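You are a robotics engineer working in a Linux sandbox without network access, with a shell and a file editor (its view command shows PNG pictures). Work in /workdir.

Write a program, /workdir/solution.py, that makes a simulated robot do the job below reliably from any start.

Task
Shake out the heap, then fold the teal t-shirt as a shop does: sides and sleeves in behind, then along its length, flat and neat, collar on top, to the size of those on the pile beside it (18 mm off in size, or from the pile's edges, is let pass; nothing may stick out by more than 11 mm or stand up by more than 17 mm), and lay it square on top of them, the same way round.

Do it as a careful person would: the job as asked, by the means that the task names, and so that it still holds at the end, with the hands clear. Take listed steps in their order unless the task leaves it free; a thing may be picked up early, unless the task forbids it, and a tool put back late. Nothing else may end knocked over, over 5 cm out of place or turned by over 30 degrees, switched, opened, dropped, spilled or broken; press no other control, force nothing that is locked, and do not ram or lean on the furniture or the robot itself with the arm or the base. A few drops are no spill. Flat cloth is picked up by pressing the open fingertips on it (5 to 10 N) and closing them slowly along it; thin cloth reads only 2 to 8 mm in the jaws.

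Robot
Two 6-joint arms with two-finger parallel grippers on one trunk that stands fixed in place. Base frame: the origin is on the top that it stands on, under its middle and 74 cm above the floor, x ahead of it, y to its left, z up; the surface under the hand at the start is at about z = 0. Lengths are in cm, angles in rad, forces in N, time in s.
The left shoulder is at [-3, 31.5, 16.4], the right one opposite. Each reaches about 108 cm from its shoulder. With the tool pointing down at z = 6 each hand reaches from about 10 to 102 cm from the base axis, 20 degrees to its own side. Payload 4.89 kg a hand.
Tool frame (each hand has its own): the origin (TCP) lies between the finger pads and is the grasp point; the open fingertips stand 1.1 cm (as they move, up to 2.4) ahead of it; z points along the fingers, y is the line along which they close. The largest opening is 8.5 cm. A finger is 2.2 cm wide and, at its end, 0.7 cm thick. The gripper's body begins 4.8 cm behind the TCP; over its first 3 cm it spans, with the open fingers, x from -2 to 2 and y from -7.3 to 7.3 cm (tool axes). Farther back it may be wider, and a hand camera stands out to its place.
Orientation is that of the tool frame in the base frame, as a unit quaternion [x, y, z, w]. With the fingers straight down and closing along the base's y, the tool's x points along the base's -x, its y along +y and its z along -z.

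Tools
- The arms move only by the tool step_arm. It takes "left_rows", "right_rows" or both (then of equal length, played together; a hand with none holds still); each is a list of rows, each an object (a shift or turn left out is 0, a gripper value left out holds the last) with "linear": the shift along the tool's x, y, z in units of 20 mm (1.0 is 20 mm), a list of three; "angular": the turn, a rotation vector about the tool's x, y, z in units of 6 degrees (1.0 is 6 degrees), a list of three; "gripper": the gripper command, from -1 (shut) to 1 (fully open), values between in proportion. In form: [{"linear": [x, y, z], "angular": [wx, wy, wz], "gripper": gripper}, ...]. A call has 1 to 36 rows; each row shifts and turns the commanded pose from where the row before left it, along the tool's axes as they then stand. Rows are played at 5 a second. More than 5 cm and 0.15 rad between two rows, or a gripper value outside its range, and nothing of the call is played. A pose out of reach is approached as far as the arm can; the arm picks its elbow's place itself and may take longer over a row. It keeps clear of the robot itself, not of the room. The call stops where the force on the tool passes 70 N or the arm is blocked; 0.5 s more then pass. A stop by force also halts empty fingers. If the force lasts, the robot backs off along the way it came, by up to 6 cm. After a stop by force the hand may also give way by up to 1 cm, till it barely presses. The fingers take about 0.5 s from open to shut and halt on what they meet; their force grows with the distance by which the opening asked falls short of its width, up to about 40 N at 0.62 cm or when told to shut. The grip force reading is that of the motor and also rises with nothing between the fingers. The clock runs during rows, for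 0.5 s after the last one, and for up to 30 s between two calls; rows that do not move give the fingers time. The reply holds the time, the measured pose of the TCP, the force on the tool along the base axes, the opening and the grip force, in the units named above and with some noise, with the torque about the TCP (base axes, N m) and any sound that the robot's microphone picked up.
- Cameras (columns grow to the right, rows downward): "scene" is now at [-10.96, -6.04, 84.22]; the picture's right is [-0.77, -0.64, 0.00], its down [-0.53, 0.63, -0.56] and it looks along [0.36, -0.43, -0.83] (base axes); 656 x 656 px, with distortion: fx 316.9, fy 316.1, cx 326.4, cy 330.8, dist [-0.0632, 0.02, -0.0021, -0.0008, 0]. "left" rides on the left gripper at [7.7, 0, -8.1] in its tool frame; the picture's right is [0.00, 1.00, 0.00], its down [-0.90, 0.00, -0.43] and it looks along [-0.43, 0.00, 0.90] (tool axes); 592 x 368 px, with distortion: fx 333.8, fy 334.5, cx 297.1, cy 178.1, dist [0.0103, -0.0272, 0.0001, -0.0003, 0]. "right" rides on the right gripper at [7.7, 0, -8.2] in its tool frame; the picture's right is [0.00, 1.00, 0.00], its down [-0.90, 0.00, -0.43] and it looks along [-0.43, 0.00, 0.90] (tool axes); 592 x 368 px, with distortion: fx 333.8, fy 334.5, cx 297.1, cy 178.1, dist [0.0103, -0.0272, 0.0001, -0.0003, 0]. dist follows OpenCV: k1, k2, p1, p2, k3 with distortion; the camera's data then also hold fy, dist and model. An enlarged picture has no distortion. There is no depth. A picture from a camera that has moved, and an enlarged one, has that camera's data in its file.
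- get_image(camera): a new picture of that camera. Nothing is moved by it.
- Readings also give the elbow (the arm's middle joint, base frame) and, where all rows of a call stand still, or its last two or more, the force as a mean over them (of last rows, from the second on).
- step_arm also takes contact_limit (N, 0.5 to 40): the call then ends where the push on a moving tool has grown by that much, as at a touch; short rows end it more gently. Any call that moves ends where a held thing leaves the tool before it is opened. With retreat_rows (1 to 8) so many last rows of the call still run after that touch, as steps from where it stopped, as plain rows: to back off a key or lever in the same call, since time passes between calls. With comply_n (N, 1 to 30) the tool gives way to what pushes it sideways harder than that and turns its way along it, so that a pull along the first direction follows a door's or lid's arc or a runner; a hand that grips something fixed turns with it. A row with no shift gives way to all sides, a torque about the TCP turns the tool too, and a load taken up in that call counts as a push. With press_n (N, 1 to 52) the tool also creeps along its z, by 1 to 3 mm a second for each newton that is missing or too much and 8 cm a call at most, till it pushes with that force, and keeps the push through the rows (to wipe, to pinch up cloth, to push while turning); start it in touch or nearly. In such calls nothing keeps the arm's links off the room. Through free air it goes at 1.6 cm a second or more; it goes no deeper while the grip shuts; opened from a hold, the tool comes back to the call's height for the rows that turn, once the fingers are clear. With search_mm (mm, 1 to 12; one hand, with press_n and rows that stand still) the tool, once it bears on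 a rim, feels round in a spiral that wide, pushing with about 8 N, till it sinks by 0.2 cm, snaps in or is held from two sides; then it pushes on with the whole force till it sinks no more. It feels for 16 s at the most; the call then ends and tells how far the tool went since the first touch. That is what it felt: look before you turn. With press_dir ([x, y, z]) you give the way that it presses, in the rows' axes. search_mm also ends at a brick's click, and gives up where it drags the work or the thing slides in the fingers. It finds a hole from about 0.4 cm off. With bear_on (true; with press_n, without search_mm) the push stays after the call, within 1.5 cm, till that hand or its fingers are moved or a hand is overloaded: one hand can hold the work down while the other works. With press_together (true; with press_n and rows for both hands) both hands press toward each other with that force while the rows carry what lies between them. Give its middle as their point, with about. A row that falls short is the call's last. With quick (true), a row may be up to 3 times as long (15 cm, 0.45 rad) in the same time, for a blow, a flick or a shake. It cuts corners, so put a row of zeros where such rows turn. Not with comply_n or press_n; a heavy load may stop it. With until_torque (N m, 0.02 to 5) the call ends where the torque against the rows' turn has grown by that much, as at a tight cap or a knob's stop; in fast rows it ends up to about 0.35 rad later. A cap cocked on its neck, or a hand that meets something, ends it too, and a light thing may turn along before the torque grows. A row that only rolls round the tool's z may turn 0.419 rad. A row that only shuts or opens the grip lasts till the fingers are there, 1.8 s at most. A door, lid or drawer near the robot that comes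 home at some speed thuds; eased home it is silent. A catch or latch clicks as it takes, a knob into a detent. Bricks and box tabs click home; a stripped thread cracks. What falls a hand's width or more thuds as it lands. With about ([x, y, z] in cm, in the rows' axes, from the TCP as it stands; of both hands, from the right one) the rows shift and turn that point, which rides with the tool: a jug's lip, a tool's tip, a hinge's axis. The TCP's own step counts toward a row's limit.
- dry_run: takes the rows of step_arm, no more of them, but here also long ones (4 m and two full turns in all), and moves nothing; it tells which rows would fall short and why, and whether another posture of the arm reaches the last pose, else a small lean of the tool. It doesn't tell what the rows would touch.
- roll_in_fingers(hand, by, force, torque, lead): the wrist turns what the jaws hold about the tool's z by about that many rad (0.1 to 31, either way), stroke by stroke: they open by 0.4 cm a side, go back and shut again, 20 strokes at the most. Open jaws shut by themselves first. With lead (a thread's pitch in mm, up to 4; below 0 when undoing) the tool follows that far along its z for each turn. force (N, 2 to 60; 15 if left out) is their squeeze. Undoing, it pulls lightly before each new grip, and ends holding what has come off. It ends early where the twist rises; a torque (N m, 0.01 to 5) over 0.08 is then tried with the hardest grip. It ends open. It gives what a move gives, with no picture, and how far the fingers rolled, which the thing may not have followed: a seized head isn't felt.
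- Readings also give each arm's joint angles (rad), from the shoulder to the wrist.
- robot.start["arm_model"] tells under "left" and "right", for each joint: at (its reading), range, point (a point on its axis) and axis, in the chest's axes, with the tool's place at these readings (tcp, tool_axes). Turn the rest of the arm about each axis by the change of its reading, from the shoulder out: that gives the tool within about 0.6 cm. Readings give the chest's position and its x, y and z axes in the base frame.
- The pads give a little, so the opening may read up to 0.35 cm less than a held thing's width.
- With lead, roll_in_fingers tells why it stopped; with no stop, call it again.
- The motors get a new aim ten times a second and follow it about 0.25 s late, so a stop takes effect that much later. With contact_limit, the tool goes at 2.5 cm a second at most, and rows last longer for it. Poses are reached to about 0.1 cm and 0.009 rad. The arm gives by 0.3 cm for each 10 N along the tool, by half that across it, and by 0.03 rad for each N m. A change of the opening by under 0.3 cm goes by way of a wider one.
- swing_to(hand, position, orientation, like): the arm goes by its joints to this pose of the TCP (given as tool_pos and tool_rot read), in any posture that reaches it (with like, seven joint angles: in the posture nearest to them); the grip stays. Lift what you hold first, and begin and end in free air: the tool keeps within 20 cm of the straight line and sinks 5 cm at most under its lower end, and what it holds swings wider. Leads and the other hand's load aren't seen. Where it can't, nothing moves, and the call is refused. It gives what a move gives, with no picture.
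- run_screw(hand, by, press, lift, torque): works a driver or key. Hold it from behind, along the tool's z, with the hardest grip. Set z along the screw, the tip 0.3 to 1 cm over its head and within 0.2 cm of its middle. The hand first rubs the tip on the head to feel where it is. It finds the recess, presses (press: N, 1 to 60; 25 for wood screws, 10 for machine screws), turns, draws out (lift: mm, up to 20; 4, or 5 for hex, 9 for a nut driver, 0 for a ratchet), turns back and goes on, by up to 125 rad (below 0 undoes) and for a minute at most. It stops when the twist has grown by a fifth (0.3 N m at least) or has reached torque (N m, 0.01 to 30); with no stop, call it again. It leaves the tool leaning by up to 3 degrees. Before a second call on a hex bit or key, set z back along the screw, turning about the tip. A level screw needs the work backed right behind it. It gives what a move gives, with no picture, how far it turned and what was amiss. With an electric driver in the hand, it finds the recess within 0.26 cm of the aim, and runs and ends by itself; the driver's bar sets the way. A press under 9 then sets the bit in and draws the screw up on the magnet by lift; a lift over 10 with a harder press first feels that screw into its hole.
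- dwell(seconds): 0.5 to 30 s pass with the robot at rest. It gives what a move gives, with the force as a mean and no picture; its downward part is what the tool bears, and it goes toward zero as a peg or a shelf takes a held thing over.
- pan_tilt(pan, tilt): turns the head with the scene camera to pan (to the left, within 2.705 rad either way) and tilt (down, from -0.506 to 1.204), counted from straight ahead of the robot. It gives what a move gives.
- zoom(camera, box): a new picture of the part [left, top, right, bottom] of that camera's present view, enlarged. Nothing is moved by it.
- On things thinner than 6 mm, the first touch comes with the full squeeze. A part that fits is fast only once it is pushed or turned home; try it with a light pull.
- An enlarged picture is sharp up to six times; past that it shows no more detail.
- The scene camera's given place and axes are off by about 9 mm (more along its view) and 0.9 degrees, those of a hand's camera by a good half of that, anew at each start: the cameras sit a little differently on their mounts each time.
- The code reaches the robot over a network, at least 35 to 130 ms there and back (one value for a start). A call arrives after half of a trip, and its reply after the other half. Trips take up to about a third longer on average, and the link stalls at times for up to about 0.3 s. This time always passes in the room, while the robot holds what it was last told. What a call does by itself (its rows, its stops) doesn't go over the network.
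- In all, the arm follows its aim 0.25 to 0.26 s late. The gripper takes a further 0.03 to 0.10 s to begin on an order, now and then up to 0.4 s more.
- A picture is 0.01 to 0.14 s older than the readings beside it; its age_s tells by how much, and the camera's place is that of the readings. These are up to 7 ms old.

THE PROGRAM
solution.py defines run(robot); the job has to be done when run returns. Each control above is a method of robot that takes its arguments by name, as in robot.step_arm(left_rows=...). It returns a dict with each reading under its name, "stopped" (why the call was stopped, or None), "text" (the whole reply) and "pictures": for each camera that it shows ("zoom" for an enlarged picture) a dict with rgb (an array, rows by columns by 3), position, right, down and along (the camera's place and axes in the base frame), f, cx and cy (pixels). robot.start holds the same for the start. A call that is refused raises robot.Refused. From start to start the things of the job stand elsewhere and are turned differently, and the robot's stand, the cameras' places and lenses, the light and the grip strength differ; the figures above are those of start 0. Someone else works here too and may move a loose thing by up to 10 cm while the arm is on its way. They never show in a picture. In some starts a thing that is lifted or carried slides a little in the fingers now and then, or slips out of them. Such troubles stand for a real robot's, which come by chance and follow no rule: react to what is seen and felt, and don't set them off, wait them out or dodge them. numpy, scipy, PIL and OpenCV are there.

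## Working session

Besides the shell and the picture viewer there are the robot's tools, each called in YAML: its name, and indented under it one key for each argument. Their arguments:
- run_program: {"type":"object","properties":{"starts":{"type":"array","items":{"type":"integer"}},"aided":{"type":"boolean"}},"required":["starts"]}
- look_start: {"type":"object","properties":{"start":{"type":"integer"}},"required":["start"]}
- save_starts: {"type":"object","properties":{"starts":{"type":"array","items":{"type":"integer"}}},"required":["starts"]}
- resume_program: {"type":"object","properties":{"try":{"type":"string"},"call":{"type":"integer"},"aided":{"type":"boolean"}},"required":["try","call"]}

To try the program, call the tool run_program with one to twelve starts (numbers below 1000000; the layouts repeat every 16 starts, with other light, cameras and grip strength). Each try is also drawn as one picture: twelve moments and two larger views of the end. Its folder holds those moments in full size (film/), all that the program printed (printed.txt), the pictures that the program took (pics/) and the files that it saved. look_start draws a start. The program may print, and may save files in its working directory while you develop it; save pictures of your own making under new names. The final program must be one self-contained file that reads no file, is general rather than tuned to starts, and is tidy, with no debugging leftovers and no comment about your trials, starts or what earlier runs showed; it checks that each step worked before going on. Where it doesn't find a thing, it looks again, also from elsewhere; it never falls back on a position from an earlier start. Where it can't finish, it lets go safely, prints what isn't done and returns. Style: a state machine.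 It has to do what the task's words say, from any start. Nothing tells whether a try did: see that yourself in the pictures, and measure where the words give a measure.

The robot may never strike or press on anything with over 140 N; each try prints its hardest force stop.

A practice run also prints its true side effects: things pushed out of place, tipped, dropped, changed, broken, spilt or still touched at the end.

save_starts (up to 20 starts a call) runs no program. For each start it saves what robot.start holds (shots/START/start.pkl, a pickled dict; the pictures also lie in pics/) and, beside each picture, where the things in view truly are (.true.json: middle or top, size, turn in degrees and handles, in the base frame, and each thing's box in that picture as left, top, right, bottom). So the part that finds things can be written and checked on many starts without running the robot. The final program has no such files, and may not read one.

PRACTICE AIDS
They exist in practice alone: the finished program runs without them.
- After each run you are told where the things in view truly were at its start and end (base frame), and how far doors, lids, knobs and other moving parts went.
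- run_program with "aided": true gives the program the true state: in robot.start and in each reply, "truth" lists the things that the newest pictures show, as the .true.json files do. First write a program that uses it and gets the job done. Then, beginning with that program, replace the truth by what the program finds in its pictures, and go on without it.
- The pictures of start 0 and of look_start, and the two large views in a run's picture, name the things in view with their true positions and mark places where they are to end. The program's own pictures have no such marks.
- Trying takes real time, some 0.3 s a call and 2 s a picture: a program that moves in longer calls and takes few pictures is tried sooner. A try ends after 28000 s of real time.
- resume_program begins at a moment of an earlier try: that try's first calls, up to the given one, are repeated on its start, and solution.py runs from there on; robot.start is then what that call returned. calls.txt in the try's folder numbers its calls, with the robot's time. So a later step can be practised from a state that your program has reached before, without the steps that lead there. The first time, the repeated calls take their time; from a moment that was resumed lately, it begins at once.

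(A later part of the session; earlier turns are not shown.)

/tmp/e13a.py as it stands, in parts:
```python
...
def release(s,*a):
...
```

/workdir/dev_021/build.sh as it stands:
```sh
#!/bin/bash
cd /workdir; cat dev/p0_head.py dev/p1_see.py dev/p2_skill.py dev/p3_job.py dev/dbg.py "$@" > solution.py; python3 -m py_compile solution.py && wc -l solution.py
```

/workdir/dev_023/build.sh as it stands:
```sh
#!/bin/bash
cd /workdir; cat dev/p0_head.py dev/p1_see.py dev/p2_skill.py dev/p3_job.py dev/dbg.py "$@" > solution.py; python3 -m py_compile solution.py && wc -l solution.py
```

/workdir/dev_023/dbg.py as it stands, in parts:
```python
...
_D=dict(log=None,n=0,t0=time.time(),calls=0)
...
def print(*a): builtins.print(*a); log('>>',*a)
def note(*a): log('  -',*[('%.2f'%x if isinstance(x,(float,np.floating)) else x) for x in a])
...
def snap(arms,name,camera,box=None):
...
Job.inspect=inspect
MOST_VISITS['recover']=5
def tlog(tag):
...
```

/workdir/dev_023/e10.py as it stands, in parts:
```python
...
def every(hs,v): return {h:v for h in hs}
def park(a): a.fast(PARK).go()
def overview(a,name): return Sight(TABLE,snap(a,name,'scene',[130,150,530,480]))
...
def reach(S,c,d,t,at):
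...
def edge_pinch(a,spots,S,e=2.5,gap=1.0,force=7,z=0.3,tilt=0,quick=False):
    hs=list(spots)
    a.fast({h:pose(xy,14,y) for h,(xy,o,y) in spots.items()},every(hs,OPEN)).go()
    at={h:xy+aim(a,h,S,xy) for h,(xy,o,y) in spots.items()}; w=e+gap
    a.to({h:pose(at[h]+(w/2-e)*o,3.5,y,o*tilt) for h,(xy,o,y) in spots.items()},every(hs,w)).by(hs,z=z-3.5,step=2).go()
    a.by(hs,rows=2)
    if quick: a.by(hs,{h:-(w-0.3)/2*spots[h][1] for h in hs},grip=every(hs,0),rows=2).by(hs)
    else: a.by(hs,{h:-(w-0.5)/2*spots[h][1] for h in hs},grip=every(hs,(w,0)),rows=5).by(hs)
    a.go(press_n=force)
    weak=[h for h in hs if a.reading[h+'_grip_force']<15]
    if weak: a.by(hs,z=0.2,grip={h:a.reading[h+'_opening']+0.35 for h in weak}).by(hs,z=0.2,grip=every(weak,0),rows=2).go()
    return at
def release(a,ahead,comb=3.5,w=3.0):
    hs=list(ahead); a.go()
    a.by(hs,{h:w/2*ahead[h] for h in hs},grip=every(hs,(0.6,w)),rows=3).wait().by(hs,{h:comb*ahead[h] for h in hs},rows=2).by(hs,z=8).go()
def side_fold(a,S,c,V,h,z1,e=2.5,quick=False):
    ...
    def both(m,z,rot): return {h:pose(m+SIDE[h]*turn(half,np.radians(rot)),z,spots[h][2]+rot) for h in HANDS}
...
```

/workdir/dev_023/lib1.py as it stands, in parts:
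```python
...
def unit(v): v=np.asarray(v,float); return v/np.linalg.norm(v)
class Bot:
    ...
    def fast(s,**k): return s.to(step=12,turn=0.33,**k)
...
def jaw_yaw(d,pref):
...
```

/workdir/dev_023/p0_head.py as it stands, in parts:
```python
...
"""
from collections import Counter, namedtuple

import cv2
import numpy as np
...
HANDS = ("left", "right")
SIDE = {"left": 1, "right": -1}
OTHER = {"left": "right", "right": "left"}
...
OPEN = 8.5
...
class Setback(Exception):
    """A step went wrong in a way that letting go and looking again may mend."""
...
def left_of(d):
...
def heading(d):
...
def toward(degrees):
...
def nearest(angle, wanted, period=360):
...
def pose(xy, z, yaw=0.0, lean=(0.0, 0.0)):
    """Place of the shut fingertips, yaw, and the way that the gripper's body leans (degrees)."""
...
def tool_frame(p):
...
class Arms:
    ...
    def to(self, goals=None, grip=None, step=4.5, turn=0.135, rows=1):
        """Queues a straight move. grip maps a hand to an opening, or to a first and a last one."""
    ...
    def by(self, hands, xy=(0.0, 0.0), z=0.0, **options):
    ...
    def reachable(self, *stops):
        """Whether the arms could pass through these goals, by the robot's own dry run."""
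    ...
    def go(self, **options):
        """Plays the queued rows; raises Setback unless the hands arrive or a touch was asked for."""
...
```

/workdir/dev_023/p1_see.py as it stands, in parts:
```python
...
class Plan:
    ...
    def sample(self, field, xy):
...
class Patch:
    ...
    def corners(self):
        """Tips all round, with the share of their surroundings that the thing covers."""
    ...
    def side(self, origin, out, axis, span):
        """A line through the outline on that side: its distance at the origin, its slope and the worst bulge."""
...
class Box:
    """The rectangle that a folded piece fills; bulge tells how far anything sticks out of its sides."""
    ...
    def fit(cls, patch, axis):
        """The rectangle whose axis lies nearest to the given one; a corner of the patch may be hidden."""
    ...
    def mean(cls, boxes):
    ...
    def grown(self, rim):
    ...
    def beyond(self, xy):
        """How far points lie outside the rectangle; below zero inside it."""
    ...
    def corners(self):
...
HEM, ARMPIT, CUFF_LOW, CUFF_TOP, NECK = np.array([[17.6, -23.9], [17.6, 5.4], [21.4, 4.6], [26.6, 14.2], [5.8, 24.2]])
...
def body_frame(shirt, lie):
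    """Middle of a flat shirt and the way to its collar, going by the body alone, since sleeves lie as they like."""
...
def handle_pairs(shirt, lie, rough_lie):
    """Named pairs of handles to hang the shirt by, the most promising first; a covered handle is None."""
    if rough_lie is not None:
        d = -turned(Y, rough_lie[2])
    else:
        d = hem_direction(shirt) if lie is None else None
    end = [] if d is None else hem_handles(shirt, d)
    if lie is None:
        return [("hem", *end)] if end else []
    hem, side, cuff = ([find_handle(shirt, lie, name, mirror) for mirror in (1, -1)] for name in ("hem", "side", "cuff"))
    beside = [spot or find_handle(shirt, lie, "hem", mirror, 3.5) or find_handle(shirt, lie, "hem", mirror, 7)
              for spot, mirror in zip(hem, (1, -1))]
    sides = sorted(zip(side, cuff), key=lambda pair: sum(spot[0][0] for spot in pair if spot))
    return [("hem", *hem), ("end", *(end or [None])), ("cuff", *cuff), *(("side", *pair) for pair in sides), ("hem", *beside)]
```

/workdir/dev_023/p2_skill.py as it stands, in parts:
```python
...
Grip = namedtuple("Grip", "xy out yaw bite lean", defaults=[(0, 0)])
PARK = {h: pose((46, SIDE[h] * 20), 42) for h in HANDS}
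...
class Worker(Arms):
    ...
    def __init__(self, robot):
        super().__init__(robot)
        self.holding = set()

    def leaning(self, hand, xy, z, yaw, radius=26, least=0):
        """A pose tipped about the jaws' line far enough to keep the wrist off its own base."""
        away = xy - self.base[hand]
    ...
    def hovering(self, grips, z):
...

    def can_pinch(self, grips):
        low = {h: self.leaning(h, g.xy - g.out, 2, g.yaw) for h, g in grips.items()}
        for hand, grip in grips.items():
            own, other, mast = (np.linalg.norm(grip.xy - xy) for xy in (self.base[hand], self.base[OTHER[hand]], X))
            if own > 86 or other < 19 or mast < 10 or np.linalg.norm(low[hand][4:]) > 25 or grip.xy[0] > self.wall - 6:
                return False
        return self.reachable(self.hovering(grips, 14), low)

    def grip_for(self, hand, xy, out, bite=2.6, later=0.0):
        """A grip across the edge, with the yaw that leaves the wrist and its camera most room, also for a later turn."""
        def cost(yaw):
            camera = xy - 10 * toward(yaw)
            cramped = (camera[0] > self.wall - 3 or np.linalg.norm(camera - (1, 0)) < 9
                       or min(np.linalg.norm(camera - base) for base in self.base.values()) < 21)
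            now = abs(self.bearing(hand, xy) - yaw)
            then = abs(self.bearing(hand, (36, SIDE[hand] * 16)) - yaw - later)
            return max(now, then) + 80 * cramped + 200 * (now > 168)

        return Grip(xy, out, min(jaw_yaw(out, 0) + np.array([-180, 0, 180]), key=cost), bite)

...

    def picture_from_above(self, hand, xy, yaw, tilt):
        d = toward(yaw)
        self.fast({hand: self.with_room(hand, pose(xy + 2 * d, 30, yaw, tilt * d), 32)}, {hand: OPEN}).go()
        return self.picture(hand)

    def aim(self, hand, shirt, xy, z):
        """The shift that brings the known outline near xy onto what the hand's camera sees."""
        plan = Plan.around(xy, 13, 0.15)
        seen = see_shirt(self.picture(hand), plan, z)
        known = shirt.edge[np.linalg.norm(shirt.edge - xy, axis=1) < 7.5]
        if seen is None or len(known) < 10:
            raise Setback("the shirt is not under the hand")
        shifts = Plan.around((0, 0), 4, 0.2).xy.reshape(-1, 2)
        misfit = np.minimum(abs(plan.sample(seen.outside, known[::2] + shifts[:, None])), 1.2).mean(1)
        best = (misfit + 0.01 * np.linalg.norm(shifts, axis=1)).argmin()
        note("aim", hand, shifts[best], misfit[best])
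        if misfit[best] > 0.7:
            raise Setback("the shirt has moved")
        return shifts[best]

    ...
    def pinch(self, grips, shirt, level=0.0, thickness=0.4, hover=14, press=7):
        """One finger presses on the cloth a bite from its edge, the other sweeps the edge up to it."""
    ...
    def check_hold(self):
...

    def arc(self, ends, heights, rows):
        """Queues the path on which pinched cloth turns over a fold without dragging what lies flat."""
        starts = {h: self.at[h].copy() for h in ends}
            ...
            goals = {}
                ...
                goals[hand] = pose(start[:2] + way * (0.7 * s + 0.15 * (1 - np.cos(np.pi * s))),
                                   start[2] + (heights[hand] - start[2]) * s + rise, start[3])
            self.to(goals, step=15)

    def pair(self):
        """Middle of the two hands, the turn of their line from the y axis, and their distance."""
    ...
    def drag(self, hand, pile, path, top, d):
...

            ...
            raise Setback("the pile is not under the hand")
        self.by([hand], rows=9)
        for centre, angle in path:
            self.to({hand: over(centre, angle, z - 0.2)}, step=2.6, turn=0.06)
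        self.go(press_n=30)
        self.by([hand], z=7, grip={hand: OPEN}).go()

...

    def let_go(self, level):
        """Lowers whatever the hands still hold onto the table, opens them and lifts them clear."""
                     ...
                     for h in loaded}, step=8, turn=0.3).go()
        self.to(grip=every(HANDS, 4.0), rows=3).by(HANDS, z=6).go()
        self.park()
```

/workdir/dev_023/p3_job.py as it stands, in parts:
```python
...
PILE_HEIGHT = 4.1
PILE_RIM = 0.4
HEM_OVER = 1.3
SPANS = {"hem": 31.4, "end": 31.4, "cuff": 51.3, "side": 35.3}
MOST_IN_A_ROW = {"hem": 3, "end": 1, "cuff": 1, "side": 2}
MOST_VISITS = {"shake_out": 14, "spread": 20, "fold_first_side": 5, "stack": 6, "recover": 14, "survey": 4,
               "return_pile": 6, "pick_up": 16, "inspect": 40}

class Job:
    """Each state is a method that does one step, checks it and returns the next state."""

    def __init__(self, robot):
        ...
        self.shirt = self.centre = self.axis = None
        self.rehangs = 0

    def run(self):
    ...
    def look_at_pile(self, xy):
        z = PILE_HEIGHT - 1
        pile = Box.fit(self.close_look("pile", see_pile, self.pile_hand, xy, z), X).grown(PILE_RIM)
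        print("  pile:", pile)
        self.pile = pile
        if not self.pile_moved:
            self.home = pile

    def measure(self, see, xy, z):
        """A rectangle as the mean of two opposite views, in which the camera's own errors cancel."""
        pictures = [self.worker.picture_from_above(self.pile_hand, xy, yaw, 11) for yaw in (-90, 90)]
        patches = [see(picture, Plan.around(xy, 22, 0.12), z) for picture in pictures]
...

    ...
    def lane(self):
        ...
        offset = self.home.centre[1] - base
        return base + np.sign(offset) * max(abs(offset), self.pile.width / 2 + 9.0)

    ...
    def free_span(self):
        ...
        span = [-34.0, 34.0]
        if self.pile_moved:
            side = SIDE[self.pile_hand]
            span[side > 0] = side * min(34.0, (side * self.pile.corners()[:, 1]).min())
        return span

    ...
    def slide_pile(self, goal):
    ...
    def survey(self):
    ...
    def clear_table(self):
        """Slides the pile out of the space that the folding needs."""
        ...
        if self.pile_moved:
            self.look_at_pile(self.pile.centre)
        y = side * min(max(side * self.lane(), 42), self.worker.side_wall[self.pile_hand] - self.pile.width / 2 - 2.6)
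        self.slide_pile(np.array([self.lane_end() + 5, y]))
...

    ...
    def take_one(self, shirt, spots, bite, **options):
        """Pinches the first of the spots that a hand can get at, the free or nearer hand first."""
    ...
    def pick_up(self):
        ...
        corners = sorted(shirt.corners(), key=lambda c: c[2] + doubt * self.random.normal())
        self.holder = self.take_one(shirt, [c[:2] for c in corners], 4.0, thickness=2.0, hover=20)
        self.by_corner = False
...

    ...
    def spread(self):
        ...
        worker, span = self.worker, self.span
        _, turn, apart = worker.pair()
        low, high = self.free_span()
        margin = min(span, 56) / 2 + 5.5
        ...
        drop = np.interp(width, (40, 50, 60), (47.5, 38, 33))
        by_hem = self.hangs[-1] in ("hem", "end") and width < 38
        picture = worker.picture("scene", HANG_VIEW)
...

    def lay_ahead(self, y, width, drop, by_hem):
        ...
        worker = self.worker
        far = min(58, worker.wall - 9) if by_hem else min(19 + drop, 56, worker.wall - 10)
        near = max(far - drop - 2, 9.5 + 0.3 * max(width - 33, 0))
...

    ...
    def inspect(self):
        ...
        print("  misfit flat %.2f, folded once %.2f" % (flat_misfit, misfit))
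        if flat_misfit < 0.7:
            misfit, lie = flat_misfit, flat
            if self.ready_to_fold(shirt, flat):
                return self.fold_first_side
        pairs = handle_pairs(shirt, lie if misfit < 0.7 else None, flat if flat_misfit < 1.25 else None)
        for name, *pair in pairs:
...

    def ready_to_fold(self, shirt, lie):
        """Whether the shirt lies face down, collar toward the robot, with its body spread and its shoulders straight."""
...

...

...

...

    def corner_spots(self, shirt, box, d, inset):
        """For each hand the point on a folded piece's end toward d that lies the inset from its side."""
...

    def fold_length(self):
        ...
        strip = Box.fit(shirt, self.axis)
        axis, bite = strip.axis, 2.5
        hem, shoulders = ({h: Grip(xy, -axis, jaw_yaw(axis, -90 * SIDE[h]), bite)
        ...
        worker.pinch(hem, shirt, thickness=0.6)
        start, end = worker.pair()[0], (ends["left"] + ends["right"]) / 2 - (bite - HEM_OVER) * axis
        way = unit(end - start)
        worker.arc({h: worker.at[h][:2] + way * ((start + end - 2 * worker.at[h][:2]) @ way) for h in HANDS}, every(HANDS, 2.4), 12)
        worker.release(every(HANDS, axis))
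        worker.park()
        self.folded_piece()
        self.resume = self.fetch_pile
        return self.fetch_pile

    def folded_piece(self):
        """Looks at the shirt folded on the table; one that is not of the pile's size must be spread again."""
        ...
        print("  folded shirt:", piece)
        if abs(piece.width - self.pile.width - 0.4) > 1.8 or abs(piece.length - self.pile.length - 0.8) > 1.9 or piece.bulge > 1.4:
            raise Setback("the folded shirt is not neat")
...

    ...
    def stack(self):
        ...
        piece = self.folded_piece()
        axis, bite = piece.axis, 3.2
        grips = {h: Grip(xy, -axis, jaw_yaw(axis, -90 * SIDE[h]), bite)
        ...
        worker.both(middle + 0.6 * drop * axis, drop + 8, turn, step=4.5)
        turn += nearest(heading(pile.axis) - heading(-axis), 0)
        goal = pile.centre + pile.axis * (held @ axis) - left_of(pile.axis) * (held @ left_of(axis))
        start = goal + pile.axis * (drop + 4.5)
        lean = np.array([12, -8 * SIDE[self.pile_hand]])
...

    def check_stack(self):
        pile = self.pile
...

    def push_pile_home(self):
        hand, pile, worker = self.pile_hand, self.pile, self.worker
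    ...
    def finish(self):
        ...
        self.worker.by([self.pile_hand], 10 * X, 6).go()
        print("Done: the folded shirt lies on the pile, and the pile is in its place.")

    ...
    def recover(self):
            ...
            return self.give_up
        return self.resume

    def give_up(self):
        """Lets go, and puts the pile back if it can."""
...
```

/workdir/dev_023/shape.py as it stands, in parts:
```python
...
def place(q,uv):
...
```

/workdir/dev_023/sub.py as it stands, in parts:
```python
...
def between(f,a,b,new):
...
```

View /workdir/pics/hp.png

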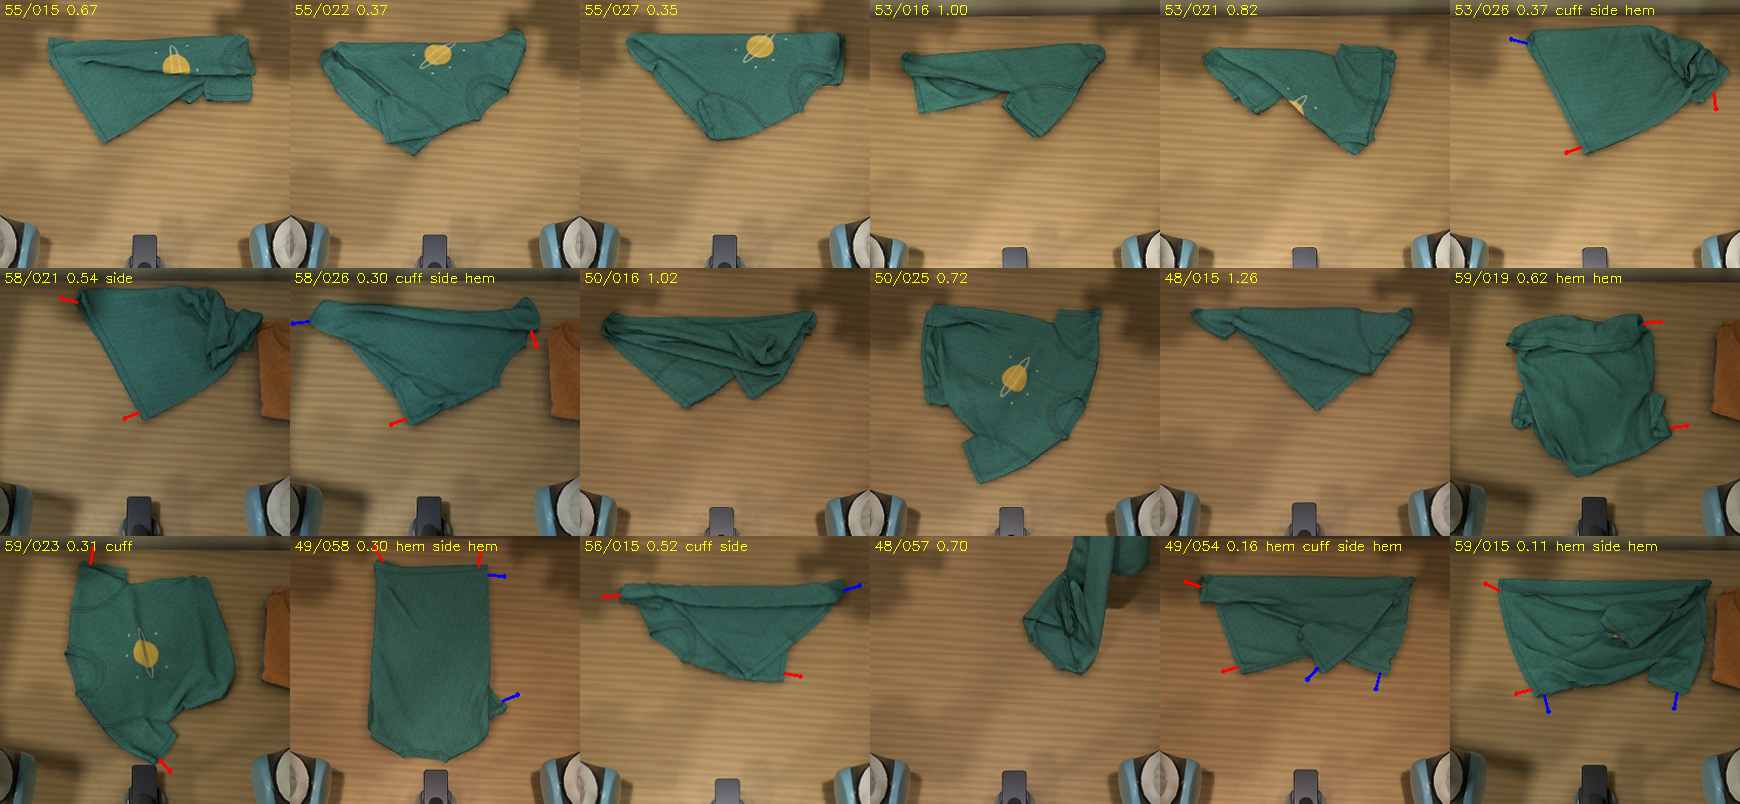

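```bash
cd /workdir; python3 - <<'E'
import sys; sys.path.insert(0,'dev'); from sub import *
sub('0','from collections import Counter, namedtuple\n','from collections import Counter, namedtuple\nfrom contextlib import suppress\n')
sub('1','("end", *(end or [None]))','("hem", *(end or [None]))')
sub('3','"hem": 31.4, "end": 31.4,','"hem": 31.4,')
sub('3','{"hem": 3, "end": 1, "cuff"','{"hem": 2, "cuff"')
sub('3','self.hangs[-1] in ("hem", "end") and width','self.hangs[-1] == "hem" and width')
sub('3','HEM_OVER = 1.3\n','')
# ---- skills
sub('2','''        self.holding = set()

''','''        self.holding = set()
        self.misses = 0

''')
between('2','    def can_pinch(self','    def grip_for(','''    def can_pinch(self, grips):
        """Whether the hands get at these grips, with some room to spare toward the other arm."""
        low = {h: self.leaning(h, g.xy - g.out + 2.5 * unit(self.base[OTHER[h]] - g.xy), 2, g.yaw) for h, g in grips.items()}
        for hand, grip in grips.items():
            own, other, mast = (np.linalg.norm(grip.xy - xy) for xy in (self.base[hand], self.base[OTHER[hand]], X))
            if own > 86 or other < 19 or mast < 10 or np.linalg.norm(low[hand][4:]) > 22 or grip.xy[0] > self.wall - 6:
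                return False
        return self.reachable(self.hovering(grips, 14), low)

    def bite(self, least):
        """How far in from the edge to pinch: farther after each pinch that caught nothing."""
        return least + 0.7 * min(self.misses, 2)

''')
sub('2','key=cost), bite)','key=cost), self.bite(bite))')
sub('2','''    def picture_from_above(self, hand, xy, yaw, tilt):''','''    def picture_from_above(self, hand, xy, yaw, tilt, height=30):''')
sub('2','pose(xy + 2 * d, 30, yaw','pose(xy + 2 * d, height, yaw')
sub('2','''        if seen is None or len(known) < 10:
            raise Setback("the shirt is not under the hand")
''','''        if seen is None or plan.sample(seen.outside, xy[None])[0] > 5:
            raise Setback("the shirt is not under the hand")
        if len(known) < 10:
            return 0 * X
''')
sub('2','''rows=2).go()
        self.check_hold()
        return edges''','''rows=2).go()
        self.misses += 1
        self.check_hold()
        self.misses = 0
        return edges''')
sub('2','''    def arc(self, ends, heights, rows):''','''    def arc(self, ends, heights, rows, lean=0 * X):''')
sub('2','''s + rise, start[3])''','''s + rise, start[3], lean * s)''')
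sub('2','self.go(press_n=30)','self.go(press_n=34, press_dir=straight_down.tolist())')
sub('2','''        self.by([hand], rows=9)
''','''        straight_down = -tool_frame(self.at[hand])[1][2]
        self.by([hand], rows=9)
''')
sub('2','''    def let_go(self, level):''','''    def tuck_in(self, pile, station, room):
        """Pats both sides of what lies on the pile in to the pile's edges, starting from that much room."""
        def beside(gap, z):
            return {h: pose(pile.centre + station * pile.axis + SIDE[h] * (pile.width / 2 + 1.1 + gap) * left_of(pile.axis),
                            z, heading(pile.axis) - 90 * SIDE[h]) for h in HANDS}

        self.fast(beside(room, 13), every(HANDS, 7.0)).to(beside(room, 1.4)).go()
        self.to(beside(0.1, 1.4), step=0.5).go(contact_limit=4)
        self.to(beside(1.5, 1.4), step=1).to(beside(1.5, 14)).go()

    def let_go(self, level):''')
sub('2','''        self.to(grip=every(HANDS, 4.0), rows=3).by(HANDS, z=6).go()
        self.park()''','''        with suppress(Setback):
            self.to(grip=every(HANDS, 4.0), rows=3).by(HANDS, z=6).go()
        for hand in HANDS:
            with suppress(Setback):
                self.park({hand: PARK[hand]})
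        self.park()''')
# ---- job
between('3','MOST_VISITS = ','\n\nclass Job','''MOST_VISITS = {"survey": 4, "pick_up": 16, "shake_out": 36, "take_far_corner": 36, "spread": 45, "inspect": 90,
               "smooth_shoulders": 24, "stack": 6, "return_pile": 6, "recover": 25}
''')
sub('3','''        self.rehangs = 0
''','''        self.rehangs = self.smoothings = 0
        self.fault = None
''')
sub('3','''.grown(PILE_RIM)
        print("  pile:", pile)
''','''.grown(PILE_RIM)
        print("  pile:", pile)
        if self.pile_moved and abs(pile.width - self.home.width) + abs(pile.length - self.home.length) > 4:
            raise Setback("the pile is partly covered")
''')
sub('3','self.pile_hand, xy, yaw, 11)','self.pile_hand, xy, yaw, 13, 36)')
sub('3','self.pile.width / 2 + 9.0)','self.pile.width / 2 + 10.2)')
sub('3','''        if self.pile_moved:
            self.look_at_pile(self.pile.centre)
        y = side''','''        if self.pile_moved:
            with suppress(Setback):
                self.look_at_pile(self.pile.centre)
        y = side''')
sub('3','''        self.holder = self.take_one(shirt, [c[:2] for c in corners], 4.0''','''        spots = [c[:2] for c in corners] + [(shirt.points[self.pile.beyond(shirt.points).argmin()], X)]
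        self.holder = self.take_one(shirt, spots, 4.0''')
sub('3','''        _, turn, apart = worker.pair()
        low, high''','''        self.smoothings = 0
        _, turn, apart = worker.pair()
        low, high''')
sub('3','far = min(58, worker.wall - 9)','far = min(60, worker.wall - 9)')
sub('3','''        if flat_misfit < 0.7:
            misfit, lie = flat_misfit, flat
            if self.ready_to_fold(shirt, flat):
                return self.fold_first_side
''','''        if flat_misfit < 1.35 and self.right_way_round(shirt, flat):
            if self.creasing() < (0.5 + 0.2 * min(self.rehangs, 4) if self.smoothings else 0):
                return self.fold_first_side
            if self.smoothings < 2:
                return self.smooth_shoulders
            self.rehangs += 1
        if flat_misfit < 0.7:
            misfit, lie = flat_misfit, flat
''')
between('3','    def ready_to_fold(','    def corner_spots(','''    def right_way_round(self, shirt, lie):
        """Whether the shirt lies face down in front of the robot, with the collar toward it."""
        self.shirt = shirt
        self.centre, self.axis = body_frame(shirt, lie)
        return (shirt.front is None and self.axis[0] < -0.95 and abs(self.centre[1]) < 5
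                and self.centre[0] - HEM[1] < self.worker.wall - 4)

    def outward(self, hand):
        return -SIDE[hand] * left_of(self.axis)

    def creasing(self):
        """By how much the outline falls short of that of a smooth body with even shoulders."""
        def extent(d, offset):
            return (self.shirt.reach(self.centre, d, offset) - self.centre) @ d

        axis, outs = self.axis, [self.outward(h) for h in HANDS]
        if min(((self.shirt.outline - self.centre) @ out).max() for out in outs) < 15.5:
            return np.inf
        sides = [extent(out, v * axis) for out in outs for v in (-20, -12, -4, 1)]
        hem = [extent(-axis, 14 * out) for out in outs]
        shoulders = [extent(axis, 8.3 * out) for out in outs]
        slopes = [extent(axis, 12 * out) - extent(axis, 16 * out) for out in outs]
        faults = [16.4 - min(sides), 22.9 - min(hem), 22 - min(shoulders), np.ptp(shoulders) - 1.3, max(slopes) - 2.3]
        note("flat", self.centre, axis, "faults", np.array(faults))
        return max(faults)

    def sleeve_spot(self, out):
        """The point on the outline to take a sleeve by, a little below the shoulder's end."""
        offsets = self.shirt.outline - self.centre
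        along = (offsets @ self.axis)[(offsets @ (out + 0.3 * self.axis)).argmax()]
        return self.shirt.reach(self.centre, out, max(along - 1.8, 9) * self.axis)

    def smooth_shoulders(self):
        """Draws the sleeves apart on the table, which pulls the pleats out from between them."""
        worker, outs, lean = self.worker, {h: self.outward(h) for h in HANDS}, (18, 0)
        self.smoothings += 1
        worker.pinch({h: Grip(self.sleeve_spot(out), out, jaw_yaw(out, 0), worker.bite(2.6)) for h, out in outs.items()},
                     self.shirt)
        middle, turn, apart = worker.pair()
        worker.both(middle, 2.2, turn, lean=lean).go()
        worker.both(middle, 2.2, turn, min(apart + 14, 52), lean, step=0.5).go(contact_limit=2.5)
        note("smoothed", apart, worker.pair()[2])
        worker.both(middle, 1.3, turn, worker.pair()[2] - 0.6, lean)
        worker.release(outs, 2)
        worker.park()
        return self.inspect

    # ---- states: folding

    def fold_line(self):
        """How far from the middle the sides are folded; a little is left for the folds to ease out."""
        return self.pile.width / 2 - 0.4

    def fold_side(self, hand, taper):
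        """Folds in the side and sleeve by this hand, drawing the sleeve on until the fold is seen to be in place."""
        worker, shirt, centre, axis, other = self.worker, self.shirt, self.centre, self.axis, OTHER[hand]
        out, line, bite = self.outward(hand), self.fold_line(), worker.bite(2.5)
        grips = {hand: Grip(shirt.reach(centre, out, -20 * axis), out, jaw_yaw(out, 0), bite),
                 other: Grip(self.sleeve_spot(out), out, jaw_yaw(out, 180 * SIDE[hand]), bite)}
        if min((g.xy - centre) @ out for g in grips.values()) < line + 3:
            self.resume = self.inspect
            raise Setback("the side does not lie open")
        edges = worker.pinch(grips, shirt)
        ends = {h: edges[h] + out * (bite - 2 * ((g.xy - centre) @ out - line - 0.3)) for h, g in grips.items()}
        ends[hand] -= 2 * taper * out
        worker.arc(ends, {hand: 1.2, other: 1.4 if hand == "right" else 2.2}, 10)
        worker.go()
        seen = self.overview(0.8).edge - centre
        fold = seen[(abs(seen @ axis - 14) < 6) & (seen @ out > line - 2)] @ out
        excess = np.percentile(fold, 60) - line if len(fold) > 6 else 0.0
        note("excess", excess, len(fold))
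        worker.by([other], -out * np.clip(2 * excess - 0.5, 0, 5), step=2.5)
        worker.release(every(HANDS, -out))
        worker.fast({h: pose(worker.at[h][:2] + (12 * (h != hand), 12 * SIDE[h]), 28, g.yaw / 2) for h, g in grips.items()})
        worker.park()

    def fold_first_side(self):
        self.fold_side("right", 0.2)
        return self.check_first_side

    def check_first_side(self):
        self.resume = self.inspect
        self.shirt, out = self.overview(0.8), self.outward("right")
        distance, slope, bulge = self.shirt.side(self.centre, out, self.axis, (-21, 19))
        off = distance - self.fold_line()
        print("  first fold %.1f from its line, slope %.3f, bulge %.1f" % (off, slope, bulge))
        if abs(off) > 1.5 or abs(slope) > 0.075 or bulge > 1.0:
            raise Setback("the first side is not folded cleanly")
        self.centre, self.axis = self.centre + out * off, unit(self.axis + slope * out)
        self.resume = self.check_first_side
        return self.fold_second_side

    def fold_second_side(self):
        self.fold_side("left", 0.4)
        return self.check_strip

    def check_strip(self):
        self.resume = self.inspect
        self.shirt = self.overview(0.8)
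        strip = Box.fit(self.shirt, self.axis)
        print("  strip:", strip)
        if strip.length < 30:
            return self.check_piece
        if not -2.5 < strip.width - self.pile.width < 0.9 or strip.bulge > 1.4 or strip.length < 44:
            raise Setback("the sides are not folded cleanly")
        self.resume = self.check_strip
        return self.fold_length

''')
sub('3','axis, bite = strip.axis, 2.5','axis, bite = strip.axis, worker.bite(2.6)')
sub('3','- (bite - HEM_OVER) * axis','- (bite - 2.0) * axis')
sub('3','''        worker.arc({h: worker.at[h][:2] + way * ((start + end - 2 * worker.at[h][:2]) @ way) for h in HANDS}, every(HANDS, 2.4), 12)
''','''        mirrored = {h: worker.at[h][:2] + way * ((start + end - 2 * worker.at[h][:2]) @ way) for h in HANDS}
        worker.arc(mirrored, every(HANDS, 2.4), 12, 16 * X)
''')
sub('3','''        self.folded_piece()
        self.resume = self.fetch_pile
        return self.fetch_pile
''','''        return self.check_piece

    def check_piece(self):
        self.folded_piece()
        self.resume = self.check_piece
        return self.fetch_pile
''')
sub('3','''        if abs(piece.width - self.pile.width - 0.4) > 1.8 or abs(piece.length - self.pile.length - 0.8) > 1.9 or piece.bulge > 1.4:''',
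'''        if not (-2.3 < piece.width - self.pile.width < 1.3 and -1.4 < piece.length - self.pile.length < 2.7 and piece.bulge < 1.4):''')
sub('3','axis, bite = piece.axis, 3.2','axis, bite = piece.axis, worker.bite(3.2)')
between('3','        turn += nearest(heading(pile.axis)','        start = goal +','''        turn = heading(pile.axis) - 0.5 * nearest(turn - heading(-axis), 0)
        goal = pile.centre + pile.axis * (bite + 0.7 - pile.length / 2) - left_of(pile.axis) * (held @ left_of(axis))
''')
between('3','    def check_stack(','    def push_pile_home(','''    def on_pile(self):
        """How the shirt lies on the pile: what is wrong with it, if anything, and how far it overhangs at the sides."""
        pile = self.pile
        top, collar, patches = self.measure(see_shirt, pile.centre, PILE_HEIGHT + 1.1)
        self.worker.park()
        across = [(patch.outline - pile.centre) @ left_of(pile.axis) for patch in patches]
        overhang = np.mean([(a.max(), -a.min()) for a in across], 0) - pile.width / 2
        size = max(abs(top.width - pile.width), abs(top.length - pile.length))
        edges = max(abs(pile.beyond(top.corners())).max(), *overhang)
        print("  on the pile: %s; %.1f off in size, %.1f from the edges" % (top, size, edges))
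        note("collar", collar, "overhang", overhang)
        face_up = any(patch.front is not None and (patch.front - top.centre) @ pile.axis < 0 for patch in patches)
        faults = {"does not lie collar up": not face_up, "is not of the pile's size": size > 1.8,
                  "does not lie square on the pile": edges > 1.8, "has an edge that sticks out": top.bulge > 1.1}
        return next((fault for fault, found in faults.items() if found), None), overhang.max()

    def check_stack(self):
        """Tucks in the sides where they have eased out; a shirt that is still not neat is folded anew."""
        self.fault, overhang = self.on_pile()
        if 0.6 < overhang < 4:
            self.worker.tuck_in(self.pile, 6.0, overhang + 1.2)
            self.fault, overhang = self.on_pile()
        if self.fault and (self.visits["stack"] < 4 or overhang > 4):
            raise Setback("the shirt " + self.fault)
        self.stacked, self.resume = True, self.return_pile
        self.push_pile_home()
        return self.finish

''')
sub('3','''        print("Done: the folded shirt lies on the pile, and the pile is in its place.")''',
'''        print("Not done: the shirt %s." % self.fault if self.fault else "Done: the folded shirt lies square on the pile.")''')
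sub('3','''        return self.resume

''','''        return self.resume if self.worker.misses < 3 or self.resume == self.survey else self.inspect

''')
sub('3','''                self.look_at_pile(self.pile.centre)
                self.slide_pile(self.home.centre)''','''                with suppress(Setback):
                    self.look_at_pile(self.pile.centre)
                self.slide_pile(self.home.centre)''')
E
cat > dev/e13.py <<'E'

# ---- experiment aids
_D['cap']=400
def profile(j,xy,z,name):
    w=j.worker; h='left'; d=toward(90)
    w.fast({h:pose(np.array(xy)+17*d,z+16,90,45*d)},{h:OPEN}).go(); snap(w,name,h); w.park()
_op=Job.on_pile
def on_pile(s):
    profile(s,s.pile.centre,4,'profile'); return _op(s)
Job.on_pile=on_pile
_fin=Job.finish
def finish(s):
    snap(s.worker,'end',s.pile_hand); tlog('end'); return _fin(s)
Job.finish=finish
E
sed -i "s/MOST_VISITS\['recover'\]=5/MOST_VISITS['recover']=8/" dev/dbg.py
cat > dev/e14.py <<'E'

def run(robot):
    j=Job(robot); w=j.worker
    j.survey(); j.clear_table(); tlog('end'); w.park()
    if int(robot.start['pictures']['scene']['rgb'].sum())%2: return
    for h in HANDS:
      for lean in (0,16,28):
        out=[]
        for y in (8,5,2):
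            w.to({h:pose((20,SIDE[h]*y),20,-90*SIDE[h],(lean,0))},{h:3.0},step=10,turn=.3).go()
            out.append([x for x in (11,10,9,8,7,6,5) if w.reachable({h:pose((x,SIDE[h]*y),2.4,-90*SIDE[h],(lean,0))},{h:pose((x,SIDE[h]*y),10.4,-90*SIDE[h],(lean,0))})][-1:])
        print(h,lean,out)
      w.park()
E
dev/build.sh dev/e13.py; for c in a b c d; do (python3 dev/m9.py $c > /tmp/m9$c.txt 2>&1 &) ; done; sleep 90; for c in a b c d; do echo == $c; grep 'XX\|setback\|one\|Error' /tmp/m9$c.txt; done; dev/build.sh dev/e14.py
```

```text
1562 solution.py
== a
>> Done: the folded shirt lies square on the pile.
== b
XX survey right side -8.6 [ 44. -49.  39.]
XX lay_ahead left rad -0.9 [16. 28. 43.]
XX inspect right side -0.3 [ 15. -11.   4.]
XX inspect right side -0.2 [ 15. -11.   3.]
XX spread right side -0.0 [ 17. -11.   5.]
XX fold_second_side right side -0.1 [ 20. -13.   5.]
XX fold_length right side -0.2 [10. -9.  5.]
XX fold_length right side -0.2 [ 8. -9.  5.]
>> Done: the folded shirt lies square on the pile.
== c
>> Done: the folded shirt lies square on the pile.
== d
>> Done: the folded shirt lies square on the pile.
1561 solution.py
```

run_program:
  starts: [58,74,122,138,75,91]
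  aided: true

```text
start 58: the program ran to its end; ended at 22 s after 20 calls; force stops 0; side effects: tee pile was pushed out of place; picture: runs/025_start58/film.png
truly, at the start (base frame, cm): teal t-shirt middle [26.3, 2.7, 3.5]
truly, at the end (base frame, cm): teal t-shirt middle [26.3, 2.7, 3.5]; folded orange t-shirt middle [39.4, -35.4, 3.1], turned -97.0 degrees
  table ends at x 62.5 and y -51.8
  pile: 21.3 x 24.1 at (-1.6, -22.3) heading 4, bulge 0.4
  pile: 21.1 x 23.8 at (38.9, -36.0) heading -7, bulge 0.3

start 74: the program ran to its end; ended at 57 s after 166 calls; force stops 0; side effects: tee pile was pushed out of place; tee pile was pushed out of place; picture: runs/025_start74/film.png
truly, at the start (base frame, cm): teal t-shirt middle [26.3, 2.7, 3.5]
truly, at the end (base frame, cm): teal t-shirt middle [26.3, 2.7, 3.5]; folded orange t-shirt middle [38.2, -32.7, 2.8], turned -102.0 degrees
  table ends at x 62.4 and y -50.5
  pile: 22.1 x 24.9 at (-1.8, -22.9) heading 4, bulge 0.4
  pile: 21.5 x 24.1 at (36.9, -33.3) heading -12, bulge 0.2
left 0 [[5], [7], [9]]
left 16 [[5], [6], [8]]
left 28 [[5], [6], [8]]
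right 0 [[5], [7], [9]]
right 16 [[5], [6], [8]]
right 28 [[5], [6], [8]]

start 122: the program crashed; ended at 19 s after 13 calls; force stops 0; side effects: tee pile was pushed out of place; tee pile was pushed out of place; picture: runs/025_start122/film.png
truly, at the start (base frame, cm): teal t-shirt middle [26.3, 2.7, 3.5]
truly, at the end (base frame, cm): teal t-shirt middle [26.3, 2.7, 3.5]; folded orange t-shirt middle [38.4, -32.0, 3.1], turned -101.0 degrees; folded grey t-shirt middle [33.4, -28.7, 1.0], turned -98.0 degrees
  table ends at x 61.9 and y -50.0
  pile: 21.5 x 24.5 at (-2.9, -22.6) heading 4, bulge 0.4
Traceback (most recent call last):
  File "solution.py", line 1552, in run
    j.survey(); j.clear_table(); tlog('end'); w.park()
                ~~~~~~~~~~~~~^^
  File "solution.py", line 1034, in clear_table
    self.slide_pile(np.array([self.lane_end() + 5, y]))
    ~~~~~~~~~~~~~~~^^^^^^^^^^^^^^^^^^^^^^^^^^^^^^^^^^^^
  File "solution.py", line 1007, in slide_pile
    self.worker.drag(hand, pile, path + [(goal, 0.0)], PILE_HEIGHT - 1.4, toward(self.inward(hand, self.home.centre)))
    ~~~~~~~~~~~~~~~~^^^^^^^^^^^^^^^^^^^^^^^^^^^^^^^^^^^^^^^^^^^^^^^^^^^^^^^^^^^^^^^^^^^^^^^^^^^^^^^^^^^^^^^^^^^^^^^^^^
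  File "solution.py", line 811, in drag
    self.by([hand], z=7, grip={hand: OPEN}).go()
    ~~~~~~~~~~~~~~~~~~~~~~~~~~~~~~~~~~~~~~~~~~^^
  File "solution.py", line 220, in go
    raise Setback(reply["stopped"] or "a hand did not get where it was sent")
<run_path>.Setback: stopped in row 2 (right hand): the held thing left the tool; the commanded pose is now the measured one

start 138: the program ran to its end; ended at 23 s after 18 calls; force stops 1, the hardest at 70 N; side effects: tee pile was pushed out of place; tee pile was pushed out of place; picture: runs/025_start138/film.png
truly, at the start (base frame, cm): teal t-shirt middle [26.3, 2.7, 3.5]
truly, at the end (base frame, cm): teal t-shirt middle [26.3, 2.7, 3.5]; folded orange t-shirt middle [38.9, -33.5, 2.5], turned -100.0 degrees
  table ends at x 63.0 and y -50.2
  pile: 21.6 x 24.7 at (-2.1, -21.8) heading 4, bulge 0.3
  pile: 21.1 x 23.7 at (37.8, -33.2) heading -10, bulge 0.2

start 75: the program ran to its end; ended at 47 s after 162 calls; force stops 0; side effects: tee pile was pushed out of place; picture: runs/025_start75/film.png
truly, at the start (base frame, cm): teal t-shirt middle [26.0, -0.3, 3.5]
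truly, at the end (base frame, cm): teal t-shirt middle [26.6, -0.3, 3.4]; folded orange t-shirt middle [40.7, -36.4, 3.1], turned -93.0 degrees
  table ends at x 62.9 and y -51.5
  pile: 22.2 x 25.4 at (0.9, -20.2) heading 13, bulge 0.3
  pile: 22.3 x 25.1 at (40.4, -35.9) heading -3, bulge 0.4
left 0 [[5], [7], [9]]
left 16 [[5], [7], [8]]
left 28 [[5], [7], [8]]
right 0 [[5], [7], [9]]
right 16 [[5], [6], [8]]
right 28 [[5], [6], [8]]

start 91: the program ran to its end; ended at 63 s after 162 calls; force stops 0; side effects: tee pile was pushed out of place; tee pile was pushed out of place; picture: runs/025_start91/film.png
truly, at the start (base frame, cm): teal t-shirt middle [26.0, -0.3, 3.5]
truly, at the end (base frame, cm): teal t-shirt middle [26.7, -0.3, 3.4]; folded orange t-shirt middle [40.4, -37.5, 3.1], turned -92.0 degrees
  table ends at x 62.4 and y -51.8
  pile: 21.8 x 24.8 at (1.2, -20.7) heading 14, bulge 0.3
  pile: 21.7 x 24.6 at (40.4, -37.7) heading -1, bulge 0.3
left 0 [[5], [7], [9]]
left 16 [[5], [7], [8]]
left 28 [[5], [6], [8]]
right 0 [[5], [7], [9]]
right 16 [[5], [6], [8]]
right 28 [[5], [6], [8]]
```

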